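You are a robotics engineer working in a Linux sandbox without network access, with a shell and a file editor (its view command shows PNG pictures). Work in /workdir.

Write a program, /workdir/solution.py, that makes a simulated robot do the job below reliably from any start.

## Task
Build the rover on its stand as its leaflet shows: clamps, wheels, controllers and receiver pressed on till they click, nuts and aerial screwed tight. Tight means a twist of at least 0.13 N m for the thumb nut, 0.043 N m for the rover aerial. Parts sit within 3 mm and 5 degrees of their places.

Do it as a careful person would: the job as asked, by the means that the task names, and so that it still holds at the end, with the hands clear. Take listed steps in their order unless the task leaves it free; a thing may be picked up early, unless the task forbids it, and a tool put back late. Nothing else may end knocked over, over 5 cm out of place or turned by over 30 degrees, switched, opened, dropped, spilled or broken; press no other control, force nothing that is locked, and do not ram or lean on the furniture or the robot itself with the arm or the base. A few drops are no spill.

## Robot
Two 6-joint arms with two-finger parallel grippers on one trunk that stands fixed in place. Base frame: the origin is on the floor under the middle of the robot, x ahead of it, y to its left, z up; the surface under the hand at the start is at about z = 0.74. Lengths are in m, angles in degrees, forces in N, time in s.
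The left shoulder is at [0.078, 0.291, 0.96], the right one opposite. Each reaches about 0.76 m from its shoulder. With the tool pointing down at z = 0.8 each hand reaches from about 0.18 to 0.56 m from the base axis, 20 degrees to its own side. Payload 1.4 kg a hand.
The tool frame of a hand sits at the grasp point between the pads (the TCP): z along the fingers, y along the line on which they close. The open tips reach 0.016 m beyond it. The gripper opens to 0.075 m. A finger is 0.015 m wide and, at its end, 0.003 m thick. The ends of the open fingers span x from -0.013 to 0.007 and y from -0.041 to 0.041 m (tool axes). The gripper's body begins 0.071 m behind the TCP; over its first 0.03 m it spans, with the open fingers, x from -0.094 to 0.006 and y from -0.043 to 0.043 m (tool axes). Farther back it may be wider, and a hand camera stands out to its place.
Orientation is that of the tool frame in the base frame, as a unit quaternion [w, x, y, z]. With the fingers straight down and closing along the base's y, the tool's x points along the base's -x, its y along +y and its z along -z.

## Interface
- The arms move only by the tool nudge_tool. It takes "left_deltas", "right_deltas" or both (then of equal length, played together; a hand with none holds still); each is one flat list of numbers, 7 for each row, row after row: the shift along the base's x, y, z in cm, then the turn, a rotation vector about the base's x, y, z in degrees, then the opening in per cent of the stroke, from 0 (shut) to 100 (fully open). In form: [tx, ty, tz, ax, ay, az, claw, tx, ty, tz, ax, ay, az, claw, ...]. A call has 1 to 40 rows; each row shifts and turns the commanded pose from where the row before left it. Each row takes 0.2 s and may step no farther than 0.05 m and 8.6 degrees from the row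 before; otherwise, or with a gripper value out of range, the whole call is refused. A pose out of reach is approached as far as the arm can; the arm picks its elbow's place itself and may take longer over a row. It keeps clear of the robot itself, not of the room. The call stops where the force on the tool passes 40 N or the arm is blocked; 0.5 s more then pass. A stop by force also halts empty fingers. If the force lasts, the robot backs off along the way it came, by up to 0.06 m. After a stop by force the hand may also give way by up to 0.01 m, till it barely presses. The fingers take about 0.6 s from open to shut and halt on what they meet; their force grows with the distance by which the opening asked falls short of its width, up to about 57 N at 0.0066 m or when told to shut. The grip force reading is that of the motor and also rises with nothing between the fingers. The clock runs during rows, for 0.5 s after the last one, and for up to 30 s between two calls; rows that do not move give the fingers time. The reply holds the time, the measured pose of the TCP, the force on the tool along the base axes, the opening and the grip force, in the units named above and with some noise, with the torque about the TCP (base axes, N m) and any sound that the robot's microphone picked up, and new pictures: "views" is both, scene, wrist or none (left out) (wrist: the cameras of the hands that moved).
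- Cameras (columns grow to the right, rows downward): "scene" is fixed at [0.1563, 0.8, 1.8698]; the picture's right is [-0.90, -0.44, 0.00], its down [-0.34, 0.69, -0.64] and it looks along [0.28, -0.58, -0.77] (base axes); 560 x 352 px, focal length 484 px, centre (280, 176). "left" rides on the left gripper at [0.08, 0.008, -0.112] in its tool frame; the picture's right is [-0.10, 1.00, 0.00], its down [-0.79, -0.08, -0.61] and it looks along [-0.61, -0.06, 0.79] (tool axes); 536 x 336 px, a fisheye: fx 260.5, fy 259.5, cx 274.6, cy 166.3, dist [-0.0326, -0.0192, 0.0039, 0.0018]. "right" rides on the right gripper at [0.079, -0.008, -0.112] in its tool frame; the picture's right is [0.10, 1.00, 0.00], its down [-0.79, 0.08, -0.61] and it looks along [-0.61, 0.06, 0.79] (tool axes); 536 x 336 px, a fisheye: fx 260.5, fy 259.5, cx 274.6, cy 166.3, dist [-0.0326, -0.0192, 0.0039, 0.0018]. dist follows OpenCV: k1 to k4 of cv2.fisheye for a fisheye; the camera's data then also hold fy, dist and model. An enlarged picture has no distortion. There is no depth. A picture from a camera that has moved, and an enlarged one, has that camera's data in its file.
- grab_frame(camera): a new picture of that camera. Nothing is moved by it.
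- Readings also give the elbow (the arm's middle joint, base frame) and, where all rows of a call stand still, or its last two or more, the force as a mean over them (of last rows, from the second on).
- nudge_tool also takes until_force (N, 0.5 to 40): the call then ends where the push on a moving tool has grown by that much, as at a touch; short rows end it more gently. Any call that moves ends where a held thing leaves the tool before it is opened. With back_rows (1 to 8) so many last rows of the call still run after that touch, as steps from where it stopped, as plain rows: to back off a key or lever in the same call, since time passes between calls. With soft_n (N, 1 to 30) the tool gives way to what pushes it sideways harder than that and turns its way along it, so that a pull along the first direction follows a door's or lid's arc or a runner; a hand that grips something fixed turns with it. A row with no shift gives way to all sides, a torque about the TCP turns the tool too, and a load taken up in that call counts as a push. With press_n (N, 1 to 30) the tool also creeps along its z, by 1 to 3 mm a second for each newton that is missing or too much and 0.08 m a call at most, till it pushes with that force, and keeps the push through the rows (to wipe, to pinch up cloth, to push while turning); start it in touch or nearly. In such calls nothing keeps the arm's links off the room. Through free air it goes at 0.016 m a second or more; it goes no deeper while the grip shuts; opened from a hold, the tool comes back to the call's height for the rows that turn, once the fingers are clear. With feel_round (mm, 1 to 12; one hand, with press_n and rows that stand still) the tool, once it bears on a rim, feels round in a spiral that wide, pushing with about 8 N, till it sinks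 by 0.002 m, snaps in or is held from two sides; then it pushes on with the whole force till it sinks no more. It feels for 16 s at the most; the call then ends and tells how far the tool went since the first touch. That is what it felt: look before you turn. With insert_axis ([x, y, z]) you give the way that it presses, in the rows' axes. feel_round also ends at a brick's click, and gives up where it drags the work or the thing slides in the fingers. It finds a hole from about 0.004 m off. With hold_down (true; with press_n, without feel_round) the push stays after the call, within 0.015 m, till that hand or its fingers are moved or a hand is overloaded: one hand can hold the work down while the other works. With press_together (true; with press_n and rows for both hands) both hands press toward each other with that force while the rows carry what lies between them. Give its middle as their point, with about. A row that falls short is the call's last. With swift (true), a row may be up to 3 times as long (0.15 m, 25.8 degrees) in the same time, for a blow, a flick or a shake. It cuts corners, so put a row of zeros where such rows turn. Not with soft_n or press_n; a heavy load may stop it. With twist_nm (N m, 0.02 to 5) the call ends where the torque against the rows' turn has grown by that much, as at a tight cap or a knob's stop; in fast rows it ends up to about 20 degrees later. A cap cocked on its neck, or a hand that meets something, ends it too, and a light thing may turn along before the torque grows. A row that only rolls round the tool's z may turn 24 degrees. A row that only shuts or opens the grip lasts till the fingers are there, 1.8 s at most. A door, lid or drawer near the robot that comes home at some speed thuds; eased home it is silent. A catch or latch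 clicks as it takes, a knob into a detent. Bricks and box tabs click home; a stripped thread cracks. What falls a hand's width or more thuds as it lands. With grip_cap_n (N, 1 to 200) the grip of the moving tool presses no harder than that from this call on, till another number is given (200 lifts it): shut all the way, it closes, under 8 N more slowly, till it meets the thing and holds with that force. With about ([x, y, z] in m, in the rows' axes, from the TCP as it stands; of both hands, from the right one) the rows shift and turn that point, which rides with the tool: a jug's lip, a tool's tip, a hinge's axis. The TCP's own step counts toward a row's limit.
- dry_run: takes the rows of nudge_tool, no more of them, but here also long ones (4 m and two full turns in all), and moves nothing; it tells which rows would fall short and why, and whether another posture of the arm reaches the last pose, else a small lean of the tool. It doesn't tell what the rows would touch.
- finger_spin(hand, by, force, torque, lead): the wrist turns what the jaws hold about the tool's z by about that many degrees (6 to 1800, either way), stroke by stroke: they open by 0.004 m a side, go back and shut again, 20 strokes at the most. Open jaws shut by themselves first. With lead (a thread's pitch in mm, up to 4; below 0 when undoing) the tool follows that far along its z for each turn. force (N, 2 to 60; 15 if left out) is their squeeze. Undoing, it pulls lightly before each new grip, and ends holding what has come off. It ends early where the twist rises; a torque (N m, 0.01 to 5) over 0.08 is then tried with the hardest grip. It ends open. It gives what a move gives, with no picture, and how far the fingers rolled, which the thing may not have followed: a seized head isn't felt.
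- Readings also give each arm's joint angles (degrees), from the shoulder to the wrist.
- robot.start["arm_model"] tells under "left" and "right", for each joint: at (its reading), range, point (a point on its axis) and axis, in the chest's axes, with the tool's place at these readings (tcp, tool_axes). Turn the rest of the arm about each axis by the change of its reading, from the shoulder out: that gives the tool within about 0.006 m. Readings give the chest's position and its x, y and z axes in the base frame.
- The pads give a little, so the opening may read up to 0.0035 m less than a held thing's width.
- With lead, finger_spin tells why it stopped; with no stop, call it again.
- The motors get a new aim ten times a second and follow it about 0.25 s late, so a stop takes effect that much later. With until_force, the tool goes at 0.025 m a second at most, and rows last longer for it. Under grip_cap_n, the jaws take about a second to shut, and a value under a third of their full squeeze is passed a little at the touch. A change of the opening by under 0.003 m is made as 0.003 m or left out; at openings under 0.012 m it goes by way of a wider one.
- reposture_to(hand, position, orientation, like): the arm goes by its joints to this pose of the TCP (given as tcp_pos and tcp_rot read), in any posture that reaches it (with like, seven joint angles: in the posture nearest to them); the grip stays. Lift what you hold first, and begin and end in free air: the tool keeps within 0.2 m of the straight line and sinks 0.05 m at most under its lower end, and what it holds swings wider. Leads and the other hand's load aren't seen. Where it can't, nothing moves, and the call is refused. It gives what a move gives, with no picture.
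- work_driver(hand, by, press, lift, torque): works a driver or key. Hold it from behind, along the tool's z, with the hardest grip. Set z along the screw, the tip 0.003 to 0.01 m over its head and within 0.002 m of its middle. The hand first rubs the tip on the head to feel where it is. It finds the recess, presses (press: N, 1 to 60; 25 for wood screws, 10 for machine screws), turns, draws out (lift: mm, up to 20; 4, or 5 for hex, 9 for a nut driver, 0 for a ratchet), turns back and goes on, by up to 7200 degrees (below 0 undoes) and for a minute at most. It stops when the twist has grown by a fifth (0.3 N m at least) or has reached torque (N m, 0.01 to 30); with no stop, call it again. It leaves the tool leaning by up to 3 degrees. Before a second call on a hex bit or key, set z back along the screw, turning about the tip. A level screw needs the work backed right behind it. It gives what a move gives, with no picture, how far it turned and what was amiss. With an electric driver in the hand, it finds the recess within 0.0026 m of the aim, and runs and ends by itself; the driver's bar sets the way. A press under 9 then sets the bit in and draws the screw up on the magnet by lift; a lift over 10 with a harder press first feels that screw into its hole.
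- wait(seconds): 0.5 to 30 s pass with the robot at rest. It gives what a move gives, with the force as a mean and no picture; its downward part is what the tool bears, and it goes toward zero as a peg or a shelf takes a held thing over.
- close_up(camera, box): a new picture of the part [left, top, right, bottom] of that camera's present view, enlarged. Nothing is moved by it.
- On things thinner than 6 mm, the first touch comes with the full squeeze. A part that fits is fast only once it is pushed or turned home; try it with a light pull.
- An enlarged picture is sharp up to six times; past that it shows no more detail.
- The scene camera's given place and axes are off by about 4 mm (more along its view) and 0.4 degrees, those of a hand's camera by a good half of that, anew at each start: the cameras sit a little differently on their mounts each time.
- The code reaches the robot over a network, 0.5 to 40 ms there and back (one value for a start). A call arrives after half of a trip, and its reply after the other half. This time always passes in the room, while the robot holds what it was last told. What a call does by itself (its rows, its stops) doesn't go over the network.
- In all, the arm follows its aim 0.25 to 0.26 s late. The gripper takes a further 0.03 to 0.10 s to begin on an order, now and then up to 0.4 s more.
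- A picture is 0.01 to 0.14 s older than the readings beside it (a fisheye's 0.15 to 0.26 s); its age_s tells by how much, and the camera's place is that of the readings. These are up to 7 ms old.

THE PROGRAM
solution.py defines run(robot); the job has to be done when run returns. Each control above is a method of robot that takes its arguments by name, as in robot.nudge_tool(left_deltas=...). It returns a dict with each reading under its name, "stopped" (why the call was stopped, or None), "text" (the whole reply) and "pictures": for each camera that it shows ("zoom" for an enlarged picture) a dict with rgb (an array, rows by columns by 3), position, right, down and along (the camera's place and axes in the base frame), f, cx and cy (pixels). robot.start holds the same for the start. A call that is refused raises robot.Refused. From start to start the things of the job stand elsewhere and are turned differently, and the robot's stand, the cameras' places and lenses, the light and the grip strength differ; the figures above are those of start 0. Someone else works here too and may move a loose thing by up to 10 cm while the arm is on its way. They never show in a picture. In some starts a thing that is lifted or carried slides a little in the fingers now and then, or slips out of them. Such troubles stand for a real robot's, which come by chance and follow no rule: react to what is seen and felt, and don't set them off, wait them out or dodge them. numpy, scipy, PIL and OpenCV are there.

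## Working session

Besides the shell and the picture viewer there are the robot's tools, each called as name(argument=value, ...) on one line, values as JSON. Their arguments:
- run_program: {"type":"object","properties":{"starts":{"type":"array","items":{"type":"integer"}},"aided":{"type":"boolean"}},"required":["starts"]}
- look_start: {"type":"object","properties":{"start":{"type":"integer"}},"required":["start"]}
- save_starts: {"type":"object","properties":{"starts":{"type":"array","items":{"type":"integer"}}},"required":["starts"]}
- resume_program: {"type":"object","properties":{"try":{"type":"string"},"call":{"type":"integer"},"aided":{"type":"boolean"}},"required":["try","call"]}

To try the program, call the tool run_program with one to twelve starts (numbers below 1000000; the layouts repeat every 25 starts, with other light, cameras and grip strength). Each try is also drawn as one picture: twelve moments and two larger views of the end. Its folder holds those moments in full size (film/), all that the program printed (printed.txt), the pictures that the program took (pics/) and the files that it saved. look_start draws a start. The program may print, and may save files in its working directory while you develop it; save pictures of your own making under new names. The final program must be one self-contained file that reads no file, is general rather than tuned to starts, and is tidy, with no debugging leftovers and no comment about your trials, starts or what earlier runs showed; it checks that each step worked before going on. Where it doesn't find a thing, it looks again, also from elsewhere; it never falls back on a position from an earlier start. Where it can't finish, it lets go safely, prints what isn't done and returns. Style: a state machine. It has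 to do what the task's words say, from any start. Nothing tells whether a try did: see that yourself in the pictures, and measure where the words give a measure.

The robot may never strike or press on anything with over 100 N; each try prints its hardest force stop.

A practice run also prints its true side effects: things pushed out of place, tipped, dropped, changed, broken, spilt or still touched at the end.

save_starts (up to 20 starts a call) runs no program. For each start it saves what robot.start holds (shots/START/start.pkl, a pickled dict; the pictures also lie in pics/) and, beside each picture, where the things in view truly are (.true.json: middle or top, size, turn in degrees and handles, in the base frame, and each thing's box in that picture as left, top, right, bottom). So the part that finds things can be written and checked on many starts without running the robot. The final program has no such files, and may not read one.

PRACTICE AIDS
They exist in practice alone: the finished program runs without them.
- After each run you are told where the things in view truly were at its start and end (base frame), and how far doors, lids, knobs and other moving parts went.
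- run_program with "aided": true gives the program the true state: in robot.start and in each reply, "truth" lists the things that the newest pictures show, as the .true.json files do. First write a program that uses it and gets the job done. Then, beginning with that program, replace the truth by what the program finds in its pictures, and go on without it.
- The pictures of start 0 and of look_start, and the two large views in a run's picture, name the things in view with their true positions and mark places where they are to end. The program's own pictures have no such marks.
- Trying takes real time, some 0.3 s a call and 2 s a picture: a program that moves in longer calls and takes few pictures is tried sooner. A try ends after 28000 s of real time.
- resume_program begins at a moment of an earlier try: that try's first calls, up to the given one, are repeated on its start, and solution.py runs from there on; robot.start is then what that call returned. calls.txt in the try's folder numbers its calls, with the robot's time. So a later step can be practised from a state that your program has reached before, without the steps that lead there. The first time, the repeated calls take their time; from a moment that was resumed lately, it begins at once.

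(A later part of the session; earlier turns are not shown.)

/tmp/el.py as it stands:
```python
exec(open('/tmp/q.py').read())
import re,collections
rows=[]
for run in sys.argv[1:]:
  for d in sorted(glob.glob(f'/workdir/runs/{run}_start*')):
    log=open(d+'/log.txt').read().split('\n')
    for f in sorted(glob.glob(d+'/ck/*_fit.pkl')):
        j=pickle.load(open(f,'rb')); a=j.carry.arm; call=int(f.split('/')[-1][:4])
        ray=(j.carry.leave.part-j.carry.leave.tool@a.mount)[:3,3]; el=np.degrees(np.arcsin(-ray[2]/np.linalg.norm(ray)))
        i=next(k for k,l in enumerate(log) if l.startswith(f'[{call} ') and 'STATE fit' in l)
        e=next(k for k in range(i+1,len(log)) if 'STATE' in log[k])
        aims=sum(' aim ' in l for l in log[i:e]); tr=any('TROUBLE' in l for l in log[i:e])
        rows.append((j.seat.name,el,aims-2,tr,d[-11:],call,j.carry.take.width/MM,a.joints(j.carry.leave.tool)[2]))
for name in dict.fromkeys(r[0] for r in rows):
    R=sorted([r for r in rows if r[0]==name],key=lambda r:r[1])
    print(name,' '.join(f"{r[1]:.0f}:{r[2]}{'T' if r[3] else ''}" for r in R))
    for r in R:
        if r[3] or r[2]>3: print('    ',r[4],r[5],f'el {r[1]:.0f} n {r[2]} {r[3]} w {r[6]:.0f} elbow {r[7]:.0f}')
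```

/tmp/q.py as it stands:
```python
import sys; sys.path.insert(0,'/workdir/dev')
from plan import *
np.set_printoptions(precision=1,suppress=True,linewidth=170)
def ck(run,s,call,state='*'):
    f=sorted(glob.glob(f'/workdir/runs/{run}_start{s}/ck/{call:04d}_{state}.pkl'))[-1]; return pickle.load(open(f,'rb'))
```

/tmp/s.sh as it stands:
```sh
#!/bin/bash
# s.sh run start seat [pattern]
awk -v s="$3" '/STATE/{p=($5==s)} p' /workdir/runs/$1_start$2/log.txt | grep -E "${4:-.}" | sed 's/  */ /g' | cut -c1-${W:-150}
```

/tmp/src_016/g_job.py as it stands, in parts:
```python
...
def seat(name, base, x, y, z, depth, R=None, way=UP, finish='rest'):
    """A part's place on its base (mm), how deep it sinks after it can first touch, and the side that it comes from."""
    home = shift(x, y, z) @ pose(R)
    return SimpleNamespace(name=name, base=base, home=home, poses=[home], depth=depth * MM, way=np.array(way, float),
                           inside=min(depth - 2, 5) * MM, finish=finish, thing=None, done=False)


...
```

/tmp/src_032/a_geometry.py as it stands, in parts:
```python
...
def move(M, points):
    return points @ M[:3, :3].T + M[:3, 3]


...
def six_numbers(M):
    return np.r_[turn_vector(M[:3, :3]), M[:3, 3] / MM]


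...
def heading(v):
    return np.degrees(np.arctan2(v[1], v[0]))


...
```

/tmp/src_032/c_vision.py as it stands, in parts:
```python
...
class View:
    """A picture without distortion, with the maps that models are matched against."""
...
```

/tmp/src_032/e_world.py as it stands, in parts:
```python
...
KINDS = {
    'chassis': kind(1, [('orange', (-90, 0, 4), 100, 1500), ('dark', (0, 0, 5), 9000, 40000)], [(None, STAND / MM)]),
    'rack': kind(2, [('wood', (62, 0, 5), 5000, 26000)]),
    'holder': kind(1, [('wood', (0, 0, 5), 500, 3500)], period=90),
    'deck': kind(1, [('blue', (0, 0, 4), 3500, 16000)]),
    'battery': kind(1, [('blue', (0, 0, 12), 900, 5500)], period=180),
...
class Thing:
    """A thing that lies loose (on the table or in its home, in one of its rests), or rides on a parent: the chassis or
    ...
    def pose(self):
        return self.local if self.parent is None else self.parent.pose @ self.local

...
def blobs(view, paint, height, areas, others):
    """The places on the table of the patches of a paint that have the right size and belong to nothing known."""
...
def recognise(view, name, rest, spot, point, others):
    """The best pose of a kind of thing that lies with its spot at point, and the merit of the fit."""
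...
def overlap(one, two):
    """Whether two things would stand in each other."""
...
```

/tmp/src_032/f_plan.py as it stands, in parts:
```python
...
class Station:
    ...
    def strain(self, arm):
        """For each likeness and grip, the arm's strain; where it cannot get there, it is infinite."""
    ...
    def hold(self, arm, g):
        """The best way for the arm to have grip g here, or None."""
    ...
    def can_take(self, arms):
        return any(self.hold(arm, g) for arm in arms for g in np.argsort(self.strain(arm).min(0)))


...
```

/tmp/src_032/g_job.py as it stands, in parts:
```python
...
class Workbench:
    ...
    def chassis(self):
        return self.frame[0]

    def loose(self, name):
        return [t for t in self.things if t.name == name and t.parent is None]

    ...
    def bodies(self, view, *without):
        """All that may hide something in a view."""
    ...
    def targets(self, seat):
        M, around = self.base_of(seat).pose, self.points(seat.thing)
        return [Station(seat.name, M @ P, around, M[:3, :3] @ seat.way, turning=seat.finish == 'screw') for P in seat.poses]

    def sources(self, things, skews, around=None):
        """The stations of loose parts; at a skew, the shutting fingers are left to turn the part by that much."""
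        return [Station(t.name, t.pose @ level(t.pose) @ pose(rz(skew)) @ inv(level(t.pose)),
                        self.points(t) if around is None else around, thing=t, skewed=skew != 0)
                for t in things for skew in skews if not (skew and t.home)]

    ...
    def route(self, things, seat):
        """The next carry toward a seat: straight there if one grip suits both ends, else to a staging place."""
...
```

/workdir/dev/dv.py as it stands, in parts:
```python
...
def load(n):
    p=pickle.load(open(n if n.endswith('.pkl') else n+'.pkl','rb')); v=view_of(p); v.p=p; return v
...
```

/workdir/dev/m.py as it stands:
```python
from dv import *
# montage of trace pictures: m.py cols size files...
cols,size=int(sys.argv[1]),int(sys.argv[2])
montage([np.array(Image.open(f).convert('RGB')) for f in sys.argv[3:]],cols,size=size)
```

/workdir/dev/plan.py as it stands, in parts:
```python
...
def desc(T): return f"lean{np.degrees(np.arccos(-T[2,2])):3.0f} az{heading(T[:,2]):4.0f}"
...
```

View /tmp/a.png

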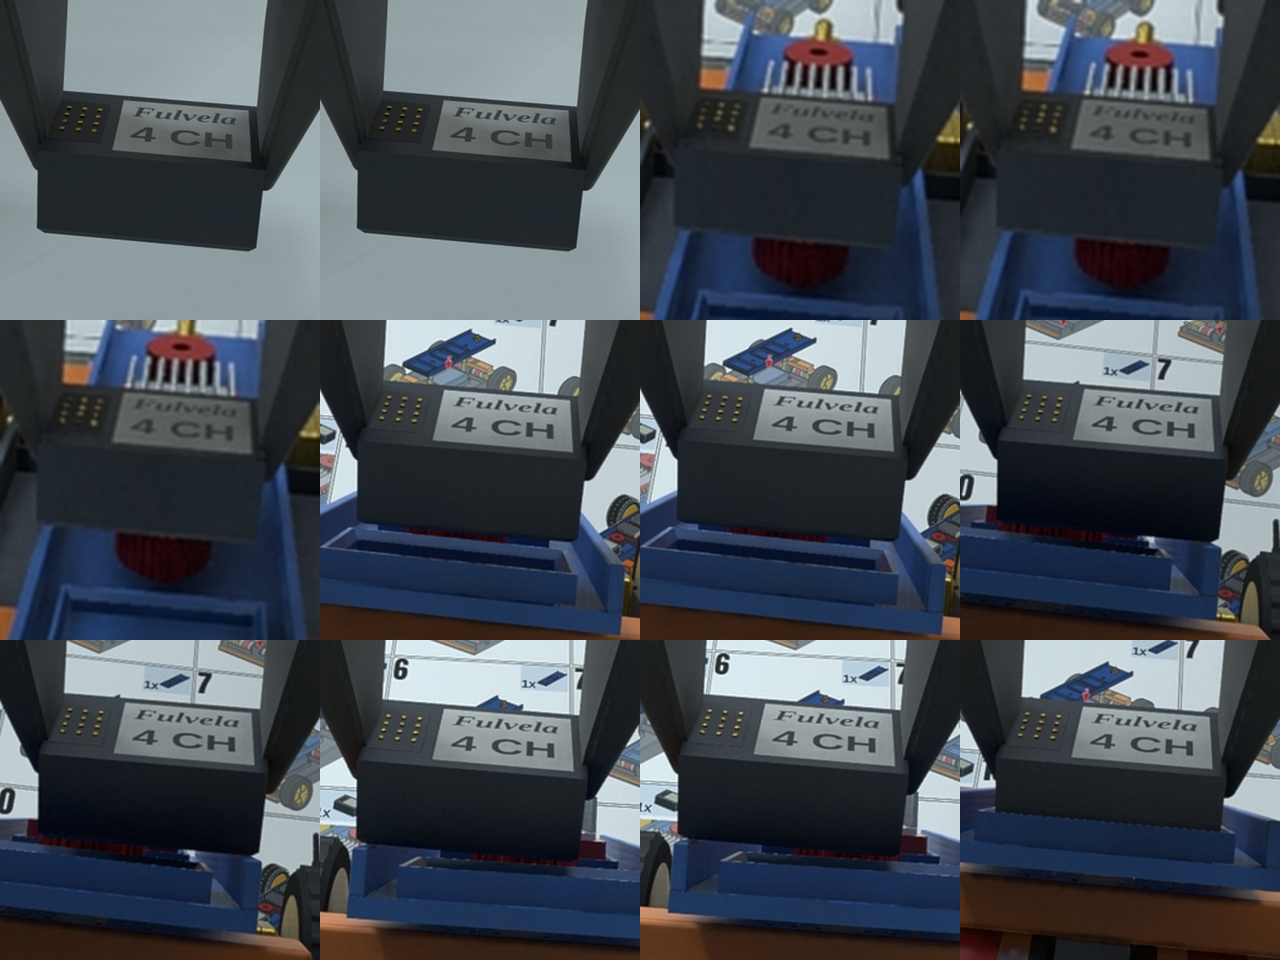

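```bash
cd /workdir/dev; cat > /tmp/t.py <<'EOF'
exec(open('/tmp/q.py').read())
w=ck('032',13,1108,'plan')
t=w.loose('receiver')[0]
print(six_numbers(inv(w.chassis.pose)@t.pose), t.rest, t.parent)
S=w.sources([t],(0,))[0]
print(S.can_take(w.arms), [np.isfinite(S.strain(a)).sum() for a in w.arms], S.table)
for a in w.arms:
    for g in range(len(GRIPS['receiver'])):
        h=S.hold(a,g)
        if h: print(a.hand,g,h.width,desc(h.tool),round(h.cost,2))
t0=time.time(); print(w.route([t],w.seat),time.time()-t0)
T=w.targets(w.seat); print([x.can_take(w.arms) for x in T], w.seat.thing)
EOF
python /tmp/t.py; cd ..; W=150 bash /tmp/s.sh 032 16 10 "STATE|MISFIT|aim|TROUBLE|TEXT|grip|ROUTE|drag|see batt|!" | head -70
```

```text
[ -0.1   1.1  91.1 -65.1  -6.4  42.5] None None
True [np.int64(7), np.int64(38)] 0.74
left 31 0.0342 lean 44 az   0 0.27
left 33 0.0342 lean 49 az   1 0.1
left 35 0.0342 lean 54 az   1 0.11
right 13 0.0342 lean  1 az-128 0.48
right 15 0.0342 lean  4 az  -8 0.12
right 17 0.0342 lean  9 az  -3 0.04
right 19 0.0342 lean 14 az  -2 0.01
right 21 0.0342 lean 19 az  -1 0.0
right 23 0.0342 lean 24 az  -0 0.0
right 25 0.0342 lean 29 az  -0 0.0
right 27 0.0342 lean 34 az   0 0.01
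right 29 0.0342 lean 39 az   0 0.02
right 31 0.0342 lean 44 az   0 0.04
right 33 0.0342 lean 49 az   1 0.07
right 35 0.0342 lean 54 az   1 0.12
right 62 0.022 lean 34 az  92 0.96
right 64 0.022 lean 39 az  92 0.94
None 13.78548550605774
[False] None
[1031 1383s] STATE plan 10 battery
[1031 1383s] STATE drag 10 battery
[1034 1390s] see battery found 0.58 sure 0.16 surprise 7.2 moved [-0.14 -0.53 -0.46 -2.04 -5.83 3.8 ]
[1034 1390s] see battery found 0.52 sure 0.26 surprise 52.0 moved [-1.75 -8.5 -2.54 3.42 10.25 21.38]
[1037 1394s] see battery found 0.0 sure 0.0 surprise 0.0 moved [0. 0. 0. 0. 0. 0.]
[1037 1394s] see battery found 0.0 sure 0.0 surprise 0.0 moved [0. 0. 0. 0. 0. 0.]
[1037 1394s] STATE search 10 battery
[1053 1408s] STATE plan 10 battery
[1053 1408s] ROUTE right 35.0 2.33 [ 672.79 -252.24 739.87]
[1053 1408s] STATE inspect 10 battery
[1056 1415s] see battery found 0.49 sure 0.24 surprise 3.5 moved [-0.49 -0.53 -1.29 1.9 -1.52 -0.03]
[1056 1415s] see battery found 0.52 sure 0.25 surprise 0.2 moved [-1.78 0.28 0.12 1.49 -1.22 -0.74]
[1059 1421s] see battery found 0.46 sure 0.16 surprise 1.7 moved [-0.23 -0.28 -0.01 2.41 -0.87 -0.88]
[1059 1421s] see battery found 0.47 sure 0.16 surprise 28.1 moved [ -1.29 1.81 0.24 -28.93 -1.35 -13.26]
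[1059 1421s] STATE search 10 battery
[1067 1436s] STATE plan 10 battery
[1067 1436s] STATE drag 10 battery
[1070 1441s] see battery found 0.29 sure 0.02 surprise 27.5 moved [-0.18 0.13 -2.05 -8.17 15.19 7.94]
[1070 1441s] see battery found 0.43 sure 0.09 surprise 29.4 moved [ 1.95 0.45 -8.95 -6.44 -25.34 14.24]
[1073 1447s] see battery found 0.19 sure 0.0 surprise 2.9 moved [ 0.08 0. -7.65 4.88 0.43 0.55]
[1073 1447s] see battery found 0.22 sure 0.01 surprise 2.9 moved [ 1.29 1. -18.38 3.89 4.08 1.08]
[1073 1447s] STATE search 10 battery
[1091 1466s] STATE plan 10 battery
[1091 1466s] STATE drag 10 battery
[1094 1471s] see battery found 0.21 sure 0.01 surprise 29.0 moved [ -0.11 0.12 -4.3 -20.13 13.66 7.37]
[1094 1471s] see battery found 0.41 sure 0.05 surprise 15.0 moved [ -1.45 -3.38 -8.75 11.4 -24.46 7.99]
[1097 1477s] see battery found 0.19 sure 0.0 surprise 6.6 moved [ 0.05 -0.2 0.21 13.04 -11.73 2.2 ]
[1097 1477s] see battery found 0.27 sure 0.01 surprise 8.3 moved [ -7.4 -4.01 -21.23 18.28 -1.83 -0.72]
[1097 1477s] STATE search 10 battery
[1105 1492s] STATE plan 10 battery
[1105 1492s] STATE drag 10 battery
[1108 1497s] see battery found 0.22 sure 0.01 surprise 42.3 moved [ -0.13 0.15 -4.14 -16.32 13.89 9.73]
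[1108 1497s] see battery found 0.43 sure 0.09 surprise 29.5 moved [ 1.99 0.57 -9.04 -9.14 -25.23 14.19]
[1111 1503s] see battery found 0.18 sure 0.0 surprise 5.7 moved [-0.13 -0.23 -6.85 11.91 -3.89 1.48]
[1111 1503s] see battery found 0.28 sure 0.01 surprise 5.0 moved [ -7.04 1.15 -20.35 7.69 -0.55 2.1 ]
[1111 1503s] STATE search 10 battery
[1127 1519s] STATE plan 10 battery
[1127 1519s] STATE drag 10 battery
[1130 1526s] see battery found 0.49 sure 0.24 surprise 3.3 moved [-0.53 -0.43 -0.93 2.67 -0.52 -0.46]
[1130 1526s] see battery found 0.4 sure 0.2 surprise 4.8 moved [-1.26 1.34 -2.19 6.69 3.31 -6.3 ]
[1133 1530s] see battery found 0.64 sure 0.28 surprise 22.4 moved [ 0.07 -1.43 1.12 6.56 1.34 -2.97]
[1133 1530s] see battery found 0.6 sure 0.26 surprise 4.7 moved [-2.98 -2.67 -1.91 9.47 0.34 -5.58]
[1133 1530s] STATE search 10 battery
[1137 1535s] STATE plan 10 battery
[1137 1535s] STATE drag 10 battery
[1140 1540s] see battery found 0.39 sure 0.08 surprise 83.5 moved [ 0.74 -1.01 -11.23 -3.95 -17.67 14.17]
[1140 1540s] see battery found 0.52 sure 0.08 surprise 9.7 moved [ 4.39 -11.1 -13.27 13.34 -14.85 3.84]
[1143 1546s] see battery found 0.17 sure 0.0 surprise 2.1 moved [-0.12 0.27 -2.4 6.15 -0.3 -1.36]
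[1143 1546s] see battery found 0.25 sure 0.01 surprise 4.4 moved [ -1.92 1.14 -18.85 2.11 13.11 1.28]
[1143 1546s] STATE search 10 battery
[1162 1566s] STATE plan 10 battery
[1162 1566s] STATE drag 10 battery
[1165 1571s] see battery found 0.3 sure 0.02 surprise 42.1 moved [ -0.2 0.16 -1.93 -10.43 14.94 10.31]
[1165 1571s] see battery found 0.4 sure 0.04 surprise 14.8 moved [ -1.91 -4.43 -9.01 15.67 -25.58 6.71]
[1168 1576s] see battery found 0.2 sure 0.0 surprise 3.4 moved [ -0.03 -0.02 0.85 8.48 -10.87 1.26]
[1168 1576s] see battery found 0.27 sure 0.01 surprise 11.4 moved [ -5.76 8.86 -23.69 22.76 -0.93 0.25]
[1168 1576s] STATE search 10 battery
[1174 1590s] STATE plan 10 battery
[1174 1590s] STATE drag 10 battery
[1177 1595s] see battery found 0.31 sure 0.02 surprise 38.5 moved [ -0.25 0.1 -2.41 -10.06 13.39 9.85]
[1177 1595s] see battery found 0.5 sure 0.1 surprise 19.9 moved [ 0.24 9.55 -9.55 -13.46 -27.44 8.6 ]
[1180 1601s] see battery found 0.19 sure 0.0 surprise 5.9 moved [ 0.06 -0.45 -4.75 10.77 3.39 2.51]
[1180 1601s] see battery found 0.26 sure 0.01 surprise 5.6 moved [ -6.78 5.92 -20.56 9.69 -2.41 -0.3 ]
[1180 1601s] STATE search 10 battery
[1199 1621s] STATE plan 10 battery
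[1199 1621s] STATE drag 10 battery
[1202 1625s] see battery found 0.24 sure 0.01 surprise 30.3 moved [ -0.12 0.19 -5.5 -17.19 11.16 8.07]
[1202 1625s] see battery found 0.53 sure 0.09 surprise 14.7 moved [ 2.39 -11.08 -11.71 10.03 -26.12 5.56]
[1205 1632s] see battery found 0.22 sure 0.01 surprise 1.7 moved [ 0.12 -0.04 -4.69 5.47 0.81 0.83]
[1205 1632s] see battery found 0.24 sure 0.01 surprise 2.5 moved [ -2.99 2.61 -16.22 4.99 3.62 -0.21]
```

```bash
cd /workdir; awk '/STATE choose/{exit} {print}' runs/032_start16/log.txt | grep -E "STATE|found [a-z]|dragged|TROUBLE|see batt" | sed 's/  */ /g' | cut -c1-150; grep -n "battery" runs/032_start16/log.txt | awk -F'[][ ]' '$2>200 && $2<1031' | sed 's/  */ /g' | cut -c1-140 | head -20;  W=150 bash /tmp/s.sh 032 16 10 "MISFIT|aim|TROUBLE|TEXT|grip|ROUTE|dragged|!" | head
```

```text
[0 0s] STATE survey None None
[12 6s] found chassis [ 560.32 -172.27 772.39] 0.71
[12 6s] found rack [503.37 115.11 740.11] 0.75
[12 6s] found rack [ 504.13 -469.22 739.78] 0.68
[12 6s] found holder [636.92 224.15 740.09] 0.85
[12 6s] found deck [ 580.89 -659.97 739.96] 0.63
[12 6s] found clamp [ 651.32 -340.24 747.95] 0.84
[12 6s] found motor [603.34 -54.78 749.91] 0.76
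[12 6s] found nut [373.54 258.49 739.94] 0.74
[12 6s] found motor [ 405.72 -317.43 749.83] 0.72
[12 6s] found receiver [563.49 258.81 740.06] 0.71
[12 6s] found motor [ 504.49 -375.07 749.84] 0.67
[12 6s] found motor [497.46 -16.87 749.81] 0.66
[12 6s] found nut [ 403.82 -210.44 739.93] 0.62
[12 6s] found clamp [337.58 -76.47 747.93] 0.5
[12 6s] found controller [ 545.26 -281.78 740.01] 0.37
[12 6s] found controller [ 469.39 -269.29 739.98] 0.37
[12 6s] STATE calibrate None None
[63 131s] found battery [ 880.13 -269.26 740.12] 0.32
[63 131s] STATE tidy None None
[63 131s] STATE drag None None
[65 135s] STATE plan None None
[65 135s] STATE tidy None None
[65 135s] STATE drag None None
[68 145s] see battery found 0.21 sure 0.01 surprise 4.9 moved [ 0.08 0.03 -6.84 -0.8 13.72 0.58]
[68 145s] see battery found 0.33 sure 0.02 surprise 31.2 moved [ -3.05 8.18 -3.1 -20.59 8.74 14.5 ]
[73 153s] see battery found 0.17 sure 0.0 surprise 5.7 moved [ 0.07 -0.1 0.14 0.83 -16.01 2.33]
[73 153s] see battery found 0.24 sure 0.01 surprise 7.1 moved [-12.84 0.11 -22.3 3.38 -6.53 0.56]
[73 153s] STATE search None None
[94 176s] found battery [ 599.32 -270.08 739.71] 0.5
[94 176s] STATE plan None None
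[94 176s] STATE tidy None None
[94 176s] STATE drag None None
[96 180s] see battery found 0.36 sure 0.14 surprise 4.5 moved [-0.39 0.11 -2.09 1.14 2.61 -1.78]
[96 180s] see battery found 0.53 sure 0.27 surprise 8.9 moved [-5.42 16.04 -3.55 1.23 2.65 5.38]
[99 184s] see battery found 0.38 sure 0.14 surprise 4.5 moved [-0.64 -0.34 -0.36 -1.89 2.44 1.05]
[99 184s] see battery found 0.4 sure 0.18 surprise 5.5 moved [-5.8 13.88 8.6 5.26 3.1 -0.63]
[99 184s] STATE search None None
[101 188s] found battery [ 843.41 -315.19 740.21] 0.31
[101 188s] STATE plan None None
[101 188s] STATE tidy None None
[101 188s] STATE drag None None
[104 195s] see battery found 0.5 sure 0.14 surprise 13.0 moved [-0.33 -0.93 0.84 2.39 -5.88 4.6 ]
[104 195s] see battery found 0.49 sure 0.18 surprise 53.1 moved [ 2.62 -5.08 8.84 3.46 18.84 21.41]
[107 199s] see battery found 0.0 sure 0.0 surprise 0.0 moved [0. 0. 0. 0. 0. 0.]
[107 199s] see battery found 0.0 sure 0.0 surprise 0.0 moved [0. 0. 0. 0. 0. 0.]
[107 199s] STATE search None None
[128 220s] found battery [ 599.57 -270.11 739.46] 0.53
[128 220s] STATE plan None None
[128 220s] STATE tidy None None
[128 220s] STATE drag None None
[130 225s] see battery found 0.34 sure 0.13 surprise 7.7 moved [ 0.08 0.45 0.32 -0.15 1.24 -2.71]
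[130 225s] see battery found 0.49 sure 0.24 surprise 20.5 moved [ 7.27 14.29 10.18 -3.92 25.81 8.48]
[133 229s] see battery found 0.41 sure 0.15 surprise 4.5 moved [-0.81 0.05 -0.75 -1.77 2.17 0.5 ]
[133 229s] see battery found 0.39 sure 0.14 surprise 1.4 moved [-2.7 3.67 1.57 -2.48 0.37 2.76]
[133 229s] STATE search None None
[135 233s] found battery [ 843.72 -315.39 740.16] 0.3
[135 233s] STATE plan None None
[135 233s] STATE tidy None None
[135 233s] STATE drag None None
[138 239s] see battery found 0.57 sure 0.15 surprise 25.6 moved [-0.39 -0.93 -1.79 -5.24 -6.93 7.72]
[138 239s] see battery found 0.58 sure 0.23 surprise 72.3 moved [ 4.15 -9.16 8.53 0.5 17.4 25.19]
[141 243s] see battery found 0.0 sure 0.0 surprise 0.0 moved [0. 0. 0. 0. 0. 0.]
[141 243s] see battery found 0.0 sure 0.0 surprise 0.0 moved [0. 0. 0. 0. 0. 0.]
[141 243s] STATE search None None
[161 264s] found battery [ 599.1 -270.04 739.74] 0.49
[161 264s] STATE plan None None
[161 264s] STATE tidy None None
[161 264s] STATE drag None None
[163 268s] see battery found 0.37 sure 0.14 surprise 7.1 moved [-0.36 0.16 -2.09 1.89 2.18 -2.44]
[163 268s] see battery found 0.56 sure 0.28 surprise 6.5 moved [-5.02 14.68 -3.37 8.89 2.34 -2.31]
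[166 273s] see battery found 0.35 sure 0.13 surprise 2.6 moved [-0.56 0.09 -0.84 -0.82 2.09 0.66]
[166 273s] see battery found 0.42 sure 0.15 surprise 3.1 moved [-2.99 5.21 3.01 -3.18 -1.21 4.66]
[166 273s] STATE search None None
[168 277s] found battery [ 844.02 -315.01 740.2 ] 0.3
[168 277s] STATE plan None None
[168 277s] STATE tidy None None
[168 277s] STATE drag None None
[171 284s] see battery found 0.49 sure 0.13 surprise 11.3 moved [-0.35 -0.83 0.11 2.28 -7.22 4.22]
[171 284s] see battery found 0.52 sure 0.19 surprise 47.7 moved [ 2.28 -4.2 8.11 4.12 17.59 20.22]
[174 288s] see battery found 0.0 sure 0.0 surprise 0.0 moved [0. 0. 0. 0. 0. 0.]
[174 288s] see battery found 0.0 sure 0.0 surprise 0.0 moved [0. 0. 0. 0. 0. 0.]
[174 288s] STATE search None None
[195 309s] found battery [ 599.28 -269.99 739.64] 0.49
[195 309s] STATE plan None None
[195 309s] STATE tidy None None
[195 309s] STATE drag None None
[197 314s] see battery found 0.35 sure 0.14 surprise 5.3 moved [-0.41 0.05 -1.83 1.64 2.33 -1.96]
[197 314s] see battery found 0.58 sure 0.29 surprise 6.1 moved [-5.45 14.48 -3.12 8.55 2.38 -1.67]
[200 319s] see battery found 0.39 sure 0.14 surprise 3.6 moved [-0.67 0.3 -0.84 -0.26 2.42 -0.05]
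[200 319s] see battery found 0.39 sure 0.13 surprise 0.3 moved [-2.94 1.23 2.81 -1.68 0.08 0.92]
[200 319s] STATE search None None
[220 339s] found battery [ 839.72 -316.26 740.12] 0.31
[220 339s] STATE plan None None
[220 339s] STATE tidy None None
143:[220 339s] found battery [ 839.72 -316.26 740.12] 0.31
310:[360 547s] see battery found 0.47 sure 0.12 surprise 46.5 moved [ -0.19 -0.19 -8.49 -28.4 -9.38 -7.78]
311:[360 547s] see battery found 0.85 sure 0.36 surprise 41.7 moved [ -6.54 6.63 -12.21 -19.52 -14.41 -16.9 ]
459:[509 802s] see battery found 0.31 sure 0.02 surprise 5.8 moved [ 0.24 0.16 2.89 7.93 -15.66 0.6 ]
460:[509 802s] see battery found 0.0 sure 0.0 surprise 0.0 moved [ 0.2 9.26 13.78 -15.13 15.44 -6.01]
556:[680 973s] see battery found 0.51 sure 0.11 surprise 12.3 moved [ 0.37 0.03 9.86 0.77 21.81 -1.31]
557:[680 973s] see battery found 0.8 sure 0.31 surprise 19.4 moved [ 4.26 -3.78 17.01 19.41 32.07 -3.85]
661:[849 1143s] see battery found 0.6 sure 0.07 surprise 85.8 moved [ 0.09 -0.28 14.4 50.59 22.37 10.05]
662:[849 1143s] see battery found 0.84 sure 0.15 surprise 14.2 moved [ 3.23 -13.99 15.05 -10.35 14.4 -4.65]
[1053 1408s] ROUTE right 35.0 2.33 [ 672.79 -252.24 739.87]
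[1248 1692s] ROUTE right 35.0 1.42 [ 556.94 -645.26 740.1 ]
[1251 1697s] ROUTE right 35.0 0.56 [ 564.83 -664.38 743.08]
[1256 1705s] grip 0.0 for 35.0 [ 0.13 -0.22 -0. 0.4 -0.42 0.85]
[1256 1705s] TROUBLE the fingers missed the battery
[1258 1708s] ROUTE right 35.0 1.87 [ 568.37 -664.68 743.52]
[1260 1711s] ROUTE right 35.0 1.61 [ 571.28 -665.52 747.65]
[1267 1720s] grip 1.1 for 35.0 [-0.56 -0.91 0.22 2.19 -1.49 1.78]
[1267 1720s] TROUBLE the fingers missed the battery
[1274 1732s] ROUTE right 35.0 1.16 [ 574.02 -658.13 751.36]
```

View /workdir/runs/032_start16/film.png

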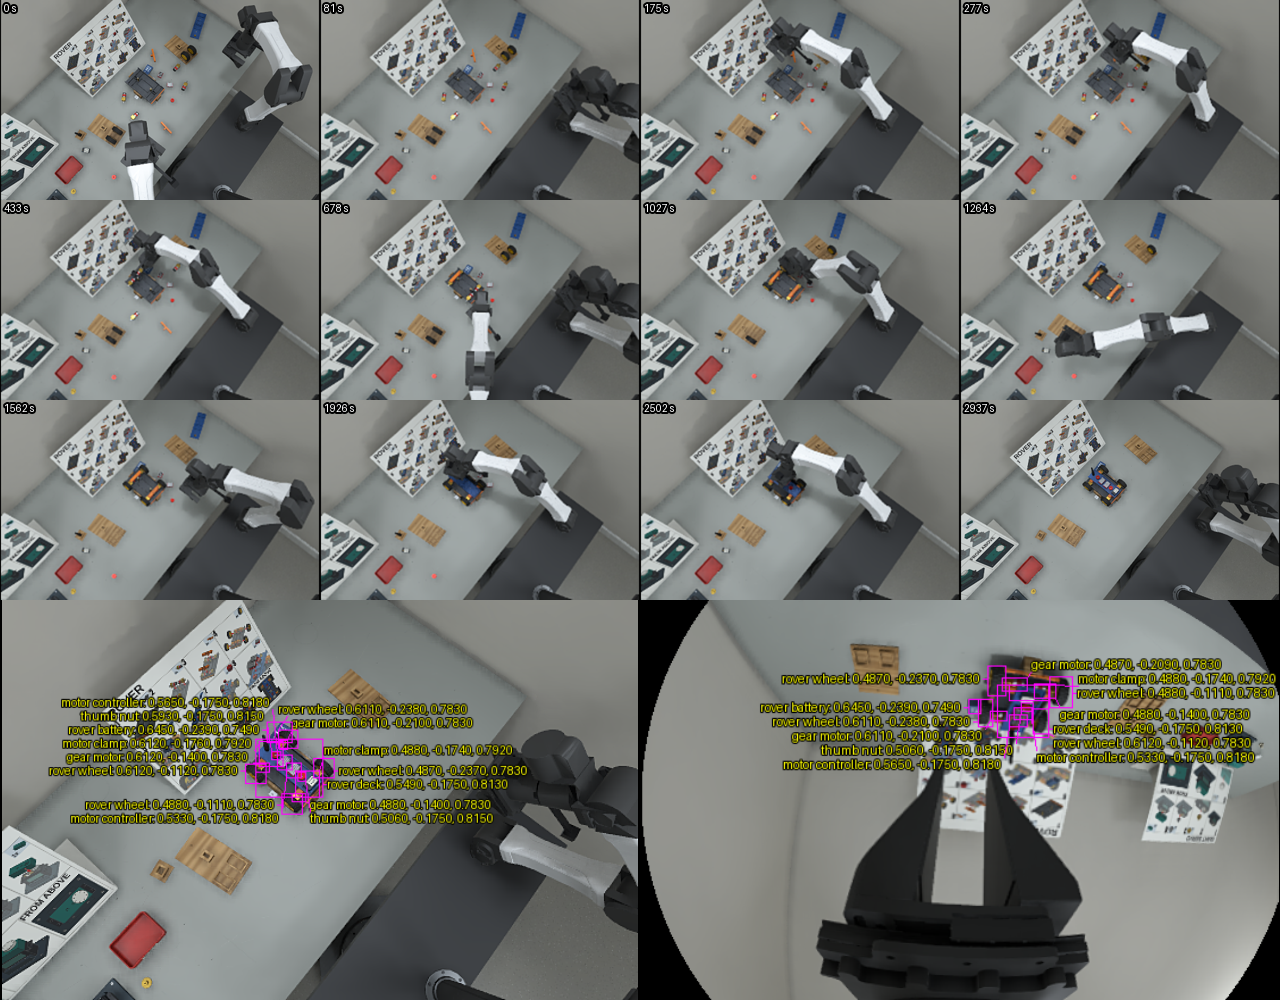

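```bash
cd /workdir; ls runs/032_start16/tr | awk -F_ '$1+0>=60 && $1+0<=101' | grep jpg | tr '\n' ' '; python dev/m.py 3 426 runs/032_start16/tr/0094_round.jpg runs/032_start16/tr/0096_battery.jpg runs/032_start16/tr/0099_battery.jpg runs/032_start16/tr/0101_round.jpg runs/032_start16/tr/0104_battery.jpg runs/032_start16/tr/0063_round.jpg
```

```text
0061_round.jpg 0063_round.jpg 0065_clamp.jpg 0065_controller.jpg 0065_motor.jpg 0065_nut.jpg 0065x_controller.jpg 0065x_motor.jpg 0068_battery.jpg 0068x_battery.jpg 0073_battery.jpg 0073x_battery.jpg 0076_round.jpg 0089_round.jpg 0091_round.jpg 0094_round.jpg 0096_battery.jpg 0096x_battery.jpg 0099_battery.jpg 0099x_battery.jpg 0101_round.jpg 
```

View /tmp/a.png

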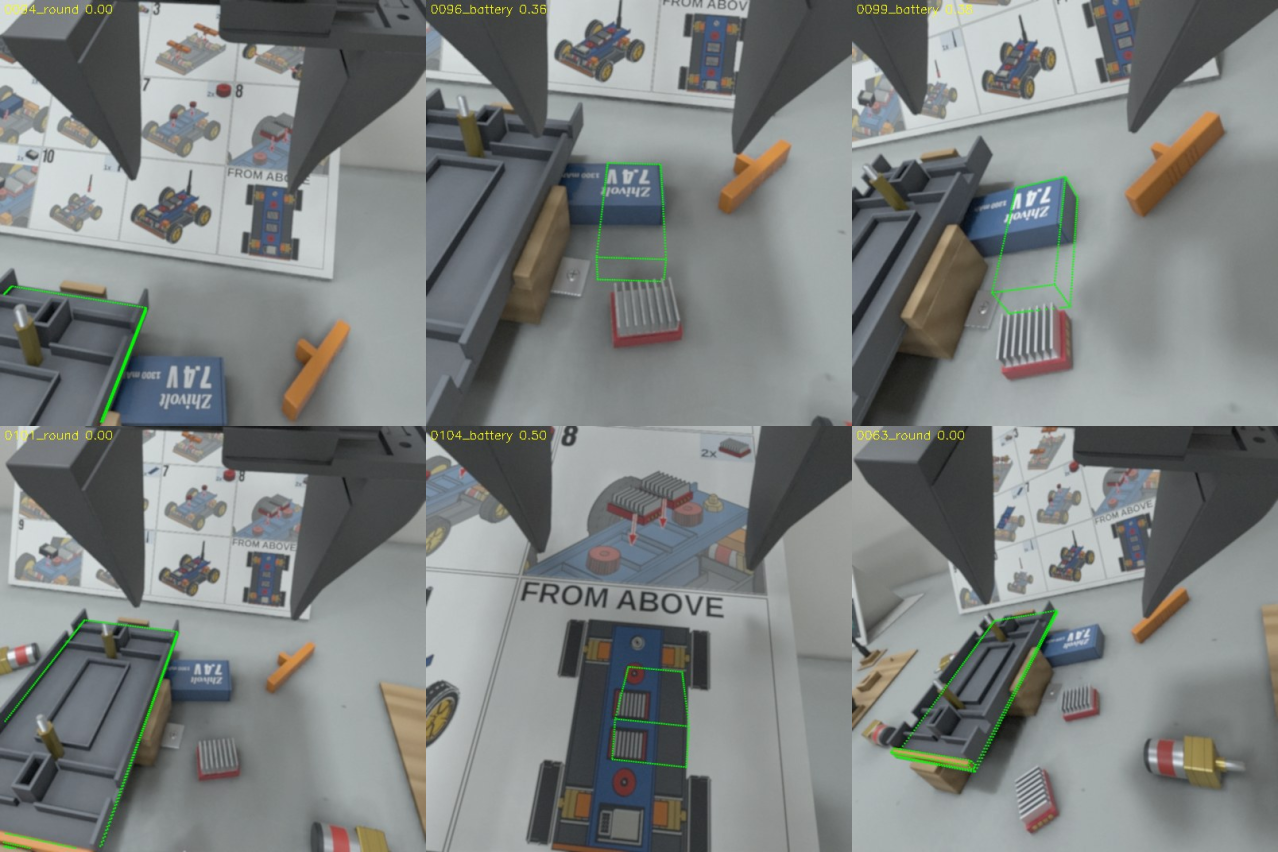

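```bash
cd /workdir/dev; cat > /tmp/t.py <<'EOF'
exec(open('/tmp/q.py').read())
import e_world
w=ck('032',16,99,'search')
w.things=[t for t in w.things if t.name!='battery']
for f in ('0101_round','0063_round','0061_round','0094_round','0076_round'):
    t=pickle.load(open(f'/workdir/runs/032_start16/tr/{f}.pkl','rb')); v=View(t['rgb'],t['f'],t['centre'],t['pose'])
    others=w.bodies(v)
    for (paint,spot,*areas),rest in itertools.product(KINDS['battery'].signs,KINDS['battery'].rests):
        spot=np.array(spot)*MM
        for p in blobs(v,paint,TABLE+move(rest,spot)[2],(100,1e5),others):
            M,m=recognise(v,'battery',rest,spot,p,others)
            print(f,p*1000,M[:3,3]*1000,round(heading(M[:,0])),round(m,2),[x.name for x in w.things if overlap(Thing('battery',M),x)])
print(w.chassis.pose[:3,3])
EOF
python /tmp/t.py
```

```text
0101_round [ 610.5 -255.2  752. ] [ 614.2 -253.3  739.1] 99 0.66 ['chassis']
0101_round [ 821.6 -319.6  752. ] [ 843.4 -315.2  740.2] -1 0.31 []
0101_round [ 807.6 -210.3  752. ] [ 811.1 -202.   739.8] 3 0.08 []
0101_round [775.5  -1.9 752. ] [769.4   0.4 739.8] 89 0.12 []
0063_round [ 609.7 -252.6  752. ] [ 612.2 -247.3  739.6] 100 0.6 ['chassis']
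0063_round [776.   36.1 752. ] [770.2  49.8 740.1] 50 0.12 []
0063_round [ 820.8 -179.7  752. ] [ 812.  -180.2  739.6] 148 0.09 []
0063_round [ 837.6 -286.6  752. ] [ 880.1 -269.3  740.1] 14 0.32 []
0061_round [ 604.1 -257.5  752. ] [ 610.6 -247.6  739.6] 100 0.67 ['chassis']
0061_round [ 831.2 -209.7  752. ] [ 847.9 -220.1  740.1] 93 0.14 []
0061_round [804.3 -22.6 752. ] [786.3 -24.4 740. ] 18 0.05 []
0094_round [ 614.4 -253.6  752. ] [ 599.3 -270.1  739.7] 9 0.5 []
0094_round [ 813.5 -322.3  752. ] [ 838.6 -315.7  740.4] 1 0.25 []
0094_round [ 805.4 -208.6  752. ] [ 800.4 -206.5  740.1] 155 0.15 []
0094_round [781.5 -11.8 752. ] [775.4 -13.9 739.9] 32 0.11 []
0076_round [ 829.3 -324.7  752. ] [ 824.4 -318.3  740. ] 171 0.22 []
0076_round [ 825.9 -181.2  752. ] [ 870.2 -162.7  739.8] 15 0.16 []
0076_round [ 839.  -150.6  752. ] [ 820.3 -169.4  738.9] -2 0.1 []
[ 0.6 -0.2  0.8]
```

```bash
cd /workdir; ls runs/032_start22; python /tmp/el.py 032 | tail -30; for s in 14 20; do echo == $s; W=150 bash /tmp/s.sh 032 $s 10 "STATE|MISFIT|aim|TROUBLE|TEXT|grip|ROUTE|dipped|cornered|twisted|advance|pushed|!" | head -75; done
```

```text
calls.txt
ck
film
film.png
log.txt
overview.pkl
overview21.pkl
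pics
printed.txt
solution.py
tr
motor 23:1 23:1 23:1 23:3 23:1 23:1 23:1 23:1 23:1 23:1 23:1 23:1 23:1 24:1 24:1 24:1 24:1 30:1 31:1 31:1 32:1 32:1 32:1 32:1 32:1 32:1 32:1 32:1 32:1 32:1 32:1 40:1 45:1 45:1 45:1 45:1 45:1 45:1 45:1 45:1 45:3 53:1 53:1 54:1 54:1 55:1 63:1 64:1
clamp -0:1 5:1 7:1 9:1 9:1 9:1 9:1 9:1 9:1 10:1 10:1 10:1 13:1 13:1 14:1 14:-1T 14:1 14:1 15:1 15:1 15:3 15:1 15:1 15:1 15:1
     032_start13 368 el 14 n -1 True w 9 elbow 50
wheel 13:1 13:6T 18:1 18:1 18:1 18:1 18:1 18:1 18:1 18:1 18:1 18:1 18:1 18:1 18:1 18:1 18:2 18:1 29:3 31:1 31:1 31:1 31:1 31:1 31:1 31:1 35:2 35:1 35:2 35:6T 35:1 40:2 40:1 40:2 40:1 44:2 44:1 44:1 44:1 44:1 44:1 44:1 44:1 44:1 44:1 44:2 44:1 44:1 44:1 44:1
     032_start16 688 el 13 n 6 True w 20 elbow 100
     032_start16 518 el 35 n 6 True w 20 elbow 58
battery 13:2 18:1 27:1 27:6T 28:1 28:1 37:1 37:6T 37:1 37:1 41:1 41:1 41:1
     032_start14 499 el 27 n 6 True w 35 elbow 69
     032_start20 555 el 37 n 6 True w 35 elbow 66
deck 13:1 20:1 21:1 25:1 30:1 35:1 35:1 40:1 40:1 44:1 44:1 45:1
nut 12:1 12:1 12:1 17:1 17:1 17:1 17:1 22:1 22:1 22:1 27:1 27:1 27:1 27:1 27:1 31:1 31:1 32:1 36:1 36:1 41:1 41:1 41:1 45:1
controller 14:1 14:1 14:8 19:1 19:1 19:1 24:1 24:1 24:1 28:1 28:1 28:1 28:1 28:1 28:1 33:1 37:1 37:1 37:1 38:1 42:1 47:1 47:1
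     032_start21 1015 el 14 n 8 False w 20 elbow 54
receiver 13:1 18:1 31:1 32:1 32:1 32:7 32:1 32:2 32:1 32:1 32:1 46:1
     032_start13 1036 el 32 n 7 False w 34 elbow 105
aerial 14:1 16:1 16:1 16:1 16:1 20:1 21:1 25:1 25:1 25:8 30:1 34:1
     032_start16 1754 el 25 n 8 False w 13 elbow 70
== 14
[488 819s] STATE plan 10 battery
[488 819s] ROUTE left 35.0 0.22 [389.59 9.45 737.59]
[488 819s] STATE inspect 10 battery
[491 830s] STATE plan 10 battery
[491 830s] ROUTE left 35.0 0.22 [387.96 10.91 740.08]
[491 830s] STATE take 10 battery
[496 836s] grip 34.2 for 35.0 [ 0.03 0.06 -0.13 -1.08 -0.66 -1.67]
[499 839s] STATE fit 10 battery
[501 845s] aim 30.6 [-3.95 2.36 0. ] room 42.25 0.64
[503 848s] aim 8.14 [-2.11 2.64 0. ] room 38.39 0.6
[509 856s] dipped [-1.93 -0.78 1.85]
[510 857s] cornered [1.04 1.76 2.21]
[512 860s] twisted [0.38 0.03 0.21 0.88 2.96 2.24]
[515 862s] aim 3.39 [-0.28 0.48 0. ] room 38.73 0.35
[521 871s] dipped [-0.54 0.67 2.5 ]
[522 872s] cornered [-0.76 -0.39 2.09]
[524 875s] twisted [ 0.06 0.14 -0.45 -1.64 -2.13 2.88]
[527 877s] aim 3.43 [-0.53 0.42 0. ] room 38.83 0.26
[529 882s] advance 3.77 [-0.34 0.12 0. ]
[530 883s] advance 3.99 [-0.06 0.58 0. ]
[531 884s] pushed (3,) 3.8 [-0.2 1.3 0. ]
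[534 888s] advance 3.49 [0.3 1.01 0. ]
[535 888s] pushed (3,) 3.39 [-0.36 1.07 0. ]
[538 891s] advance 3.5 [-0.73 0.4 0. ]
[539 892s] pushed (3,) 3.77 [-0.91 0.5 0. ]
[542 894s] aim 3.54 [-1.05 -0.18 0. ] room 38.57 0.53
[548 902s] dipped [-2.58 -2.43 4.59]
[549 903s] cornered [0.95 2.17 2.08]
[551 906s] twisted [ 0.13 0.17 -0. 0.77 2.95 2.46]
[554 908s] aim 3.35 [-0.17 0.89 0. ] room 38.47 0.52
[562 917s] dipped [-1.32 0.92 2.45]
[563 918s] cornered [-0.53 -2.43 2.77]
[565 921s] twisted [-0.1 -0.01 -0.4 -0.83 -2.55 2.67]
[568 923s] aim 3.36 [-0.66 0.14 0. ] room 38.55 0.43
[573 929s] advance 3.04 [-1. 0.39 0. ]
[574 930s] advance 3.22 [-0.49 0.23 0. ]
[575 931s] pushed (3,) 3.23 [-1.07 0.23 0. ]
[579 934s] advance 3.08 [0.19 0.04 0. ]
[580 935s] pushed (3,) 2.83 [-0.36 -0.07 0. ]
[585 940s] advance 4.61 [-1.16 0.13 0. ]
[586 941s] pushed (3,) 3.26 [-3.23 0.72 0. ]
[589 943s] aim 3.49 [-2.97 0.67 0. ] room 38.46 0.45
[589 943s] TROUBLE the battery does not go into its seat
[589 943s] STATE recover 10 battery
[599 959s] STATE plan 10 battery
[599 959s] ROUTE right 35.0 0.49 [388.18 10.01 740.5 ]
[599 959s] STATE inspect 10 battery
[602 968s] STATE plan 10 battery
[602 968s] ROUTE right 35.0 0.49 [390.43 9.97 739.43]
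[602 968s] STATE take 10 battery
[608 975s] grip 34.0 for 35.0 [-0. 0.09 -0.04 0.31 0.22 0.14]
[611 978s] STATE fit 10 battery
[614 983s] aim 30.41 [-3.24 -3.21 0. ] room 36.16 1.97
[616 986s] aim 5.96 [-3.35 0. 0. ] room 35.59 2.27
[625 996s] dipped [2.1 2.02 4.05]
[626 997s] cornered [ 0.62 -1.16 1.28]
[628 1000s] twisted [ 0.13 -0.07 -0.19 1.14 -0.95 -0.92]
[631 1002s] aim 0.54 [-0.49 0.36 0. ] room 35.72 2.27
[634 1007s] STATE check 10 battery
[635 1007s] MISFIT battery [-0.42 -0.34 0.52] 0.04 0.76
[635 1007s] STATE accept 10 battery
[635 1007s] STATE choose 10 battery
== 20
[545 929s] STATE plan 10 battery
[545 929s] ROUTE right 35.0 0.28 [ 394.33 -110.76 738.36]
[545 929s] STATE inspect 10 battery
[547 936s] STATE plan 10 battery
[547 936s] ROUTE right 35.0 0.28 [ 394.67 -106.4 739.23]
[547 936s] STATE take 10 battery
[552 943s] grip 34.2 for 35.0 [-0.24 0.28 -0.12 -1.21 -1.02 -1.76]
[555 946s] STATE fit 10 battery
[557 952s] aim 33.58 [-4.62 1.23 0. ] room 37.79 0.13
[559 955s] aim 7.85 [-3.2 -2.05 0. ] room 37.23 0.27
[563 960s] dipped [-2.07 1.76 1.29]
[564 961s] cornered [ 1.14 -1.54 2.36]
[566 964s] twisted [-0.2 -0.13 -0.26 1.2 -2.62 2.72]
[569 966s] aim 3.26 [ 0.05 -0.46 0. ] room 35.09 0.8
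[573 972s] dipped [-1.47 2.01 2.81]
[574 973s] cornered [ 0.31 -0.6 2.05]
[576 976s] twisted [-0.07 0.04 -0.01 0.13 -1.63 2.43]
[579 978s] aim 3.16 [ 0.03 -0.32 0. ] room 35.25 0.34
[582 982s] advance 3.47 [0.18 0.4 0. ]
[583 983s] advance 3.19 [0.28 0.36 0. ]
[584 984s] pushed (3,) 2.69 [-0.46 1.04 0. ]
[587 986s] aim 3.15 [-0.01 -0.42 0. ] room 35.28 0.93
[593 992s] dipped [-0.7 -0.93 5.86]
[594 993s] cornered [1.4 2.16 6.17]
[596 997s] twisted [ 0.06 -0.07 -0.05 -0.3 0.66 2.59]
[599 998s] aim 3.17 [0.19 0.19 0. ] room 35.53 0.48
[604 1004s] dipped [-2.09 3.16 3.75]
[605 1006s] cornered [ 1.25 -1.17 2.51]
[607 1009s] twisted [-0.07 -0.1 -0.37 0.83 -2.72 2.56]
[610 1010s] aim 3.22 [ 0.05 -0.37 0. ] room 35.42 0.66
[615 1016s] advance 3.26 [-0.11 0.75 0. ]
[616 1017s] pushed (3,) 2.75 [-0.58 1.16 0. ]
[621 1021s] advance 2.98 [-0.23 0.97 0. ]
[622 1022s] pushed (3,) 2.41 [-1.11 1.15 0. ]
[625 1024s] aim 3.26 [-0.04 -0.24 0. ] room 35.43 0.58
[625 1024s] TROUBLE the battery does not go into its seat
[625 1024s] STATE recover 10 battery
[635 1040s] STATE plan 10 battery
[635 1040s] ROUTE left 35.0 0.47 [ 392.65 -108.2 739.29]
[635 1040s] STATE inspect 10 battery
[638 1048s] STATE plan 10 battery
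[638 1048s] ROUTE left 35.0 0.47 [ 393.73 -111.17 739.22]
[638 1048s] STATE take 10 battery
[643 1056s] grip 34.1 for 35.0 [ 0.17 0.11 0.08 -0.83 0.81 0.06]
[646 1059s] STATE fit 10 battery
[650 1065s] aim 30.14 [-2.88 1.99 0. ] room 30.14 3.09
[652 1068s] aim 4.54 [0.38 2.23 0. ] room 30.15 3.09
[658 1076s] dipped [ 1.67 -0.47 2.85]
[659 1077s] cornered [ -2.68 -10.86 1.72]
[661 1080s] twisted [ -2.29 -0.07 1.17 -5.14 -14.52 3.91]
[664 1082s] aim 7.75 [ 4.92 15.98 0. ] room 30.34 3.09
[670 1089s] dipped [-1.65 0.77 2.72]
[671 1090s] cornered [-0.88 -0.24 0.33]
[673 1094s] twisted [ 0.21 -0.15 0.23 -1.38 -1.95 -0.06]
[676 1095s] aim -0.97 [ 2.73 -0.07 0. ] room 30.18 3.09
[679 1102s] STATE check 10 battery
[680 1102s] MISFIT battery [-1.44 -0.03 0.4 ] 0.31 0.58
[680 1102s] STATE accept 10 battery
[680 1102s] STATE choose 10 battery
```

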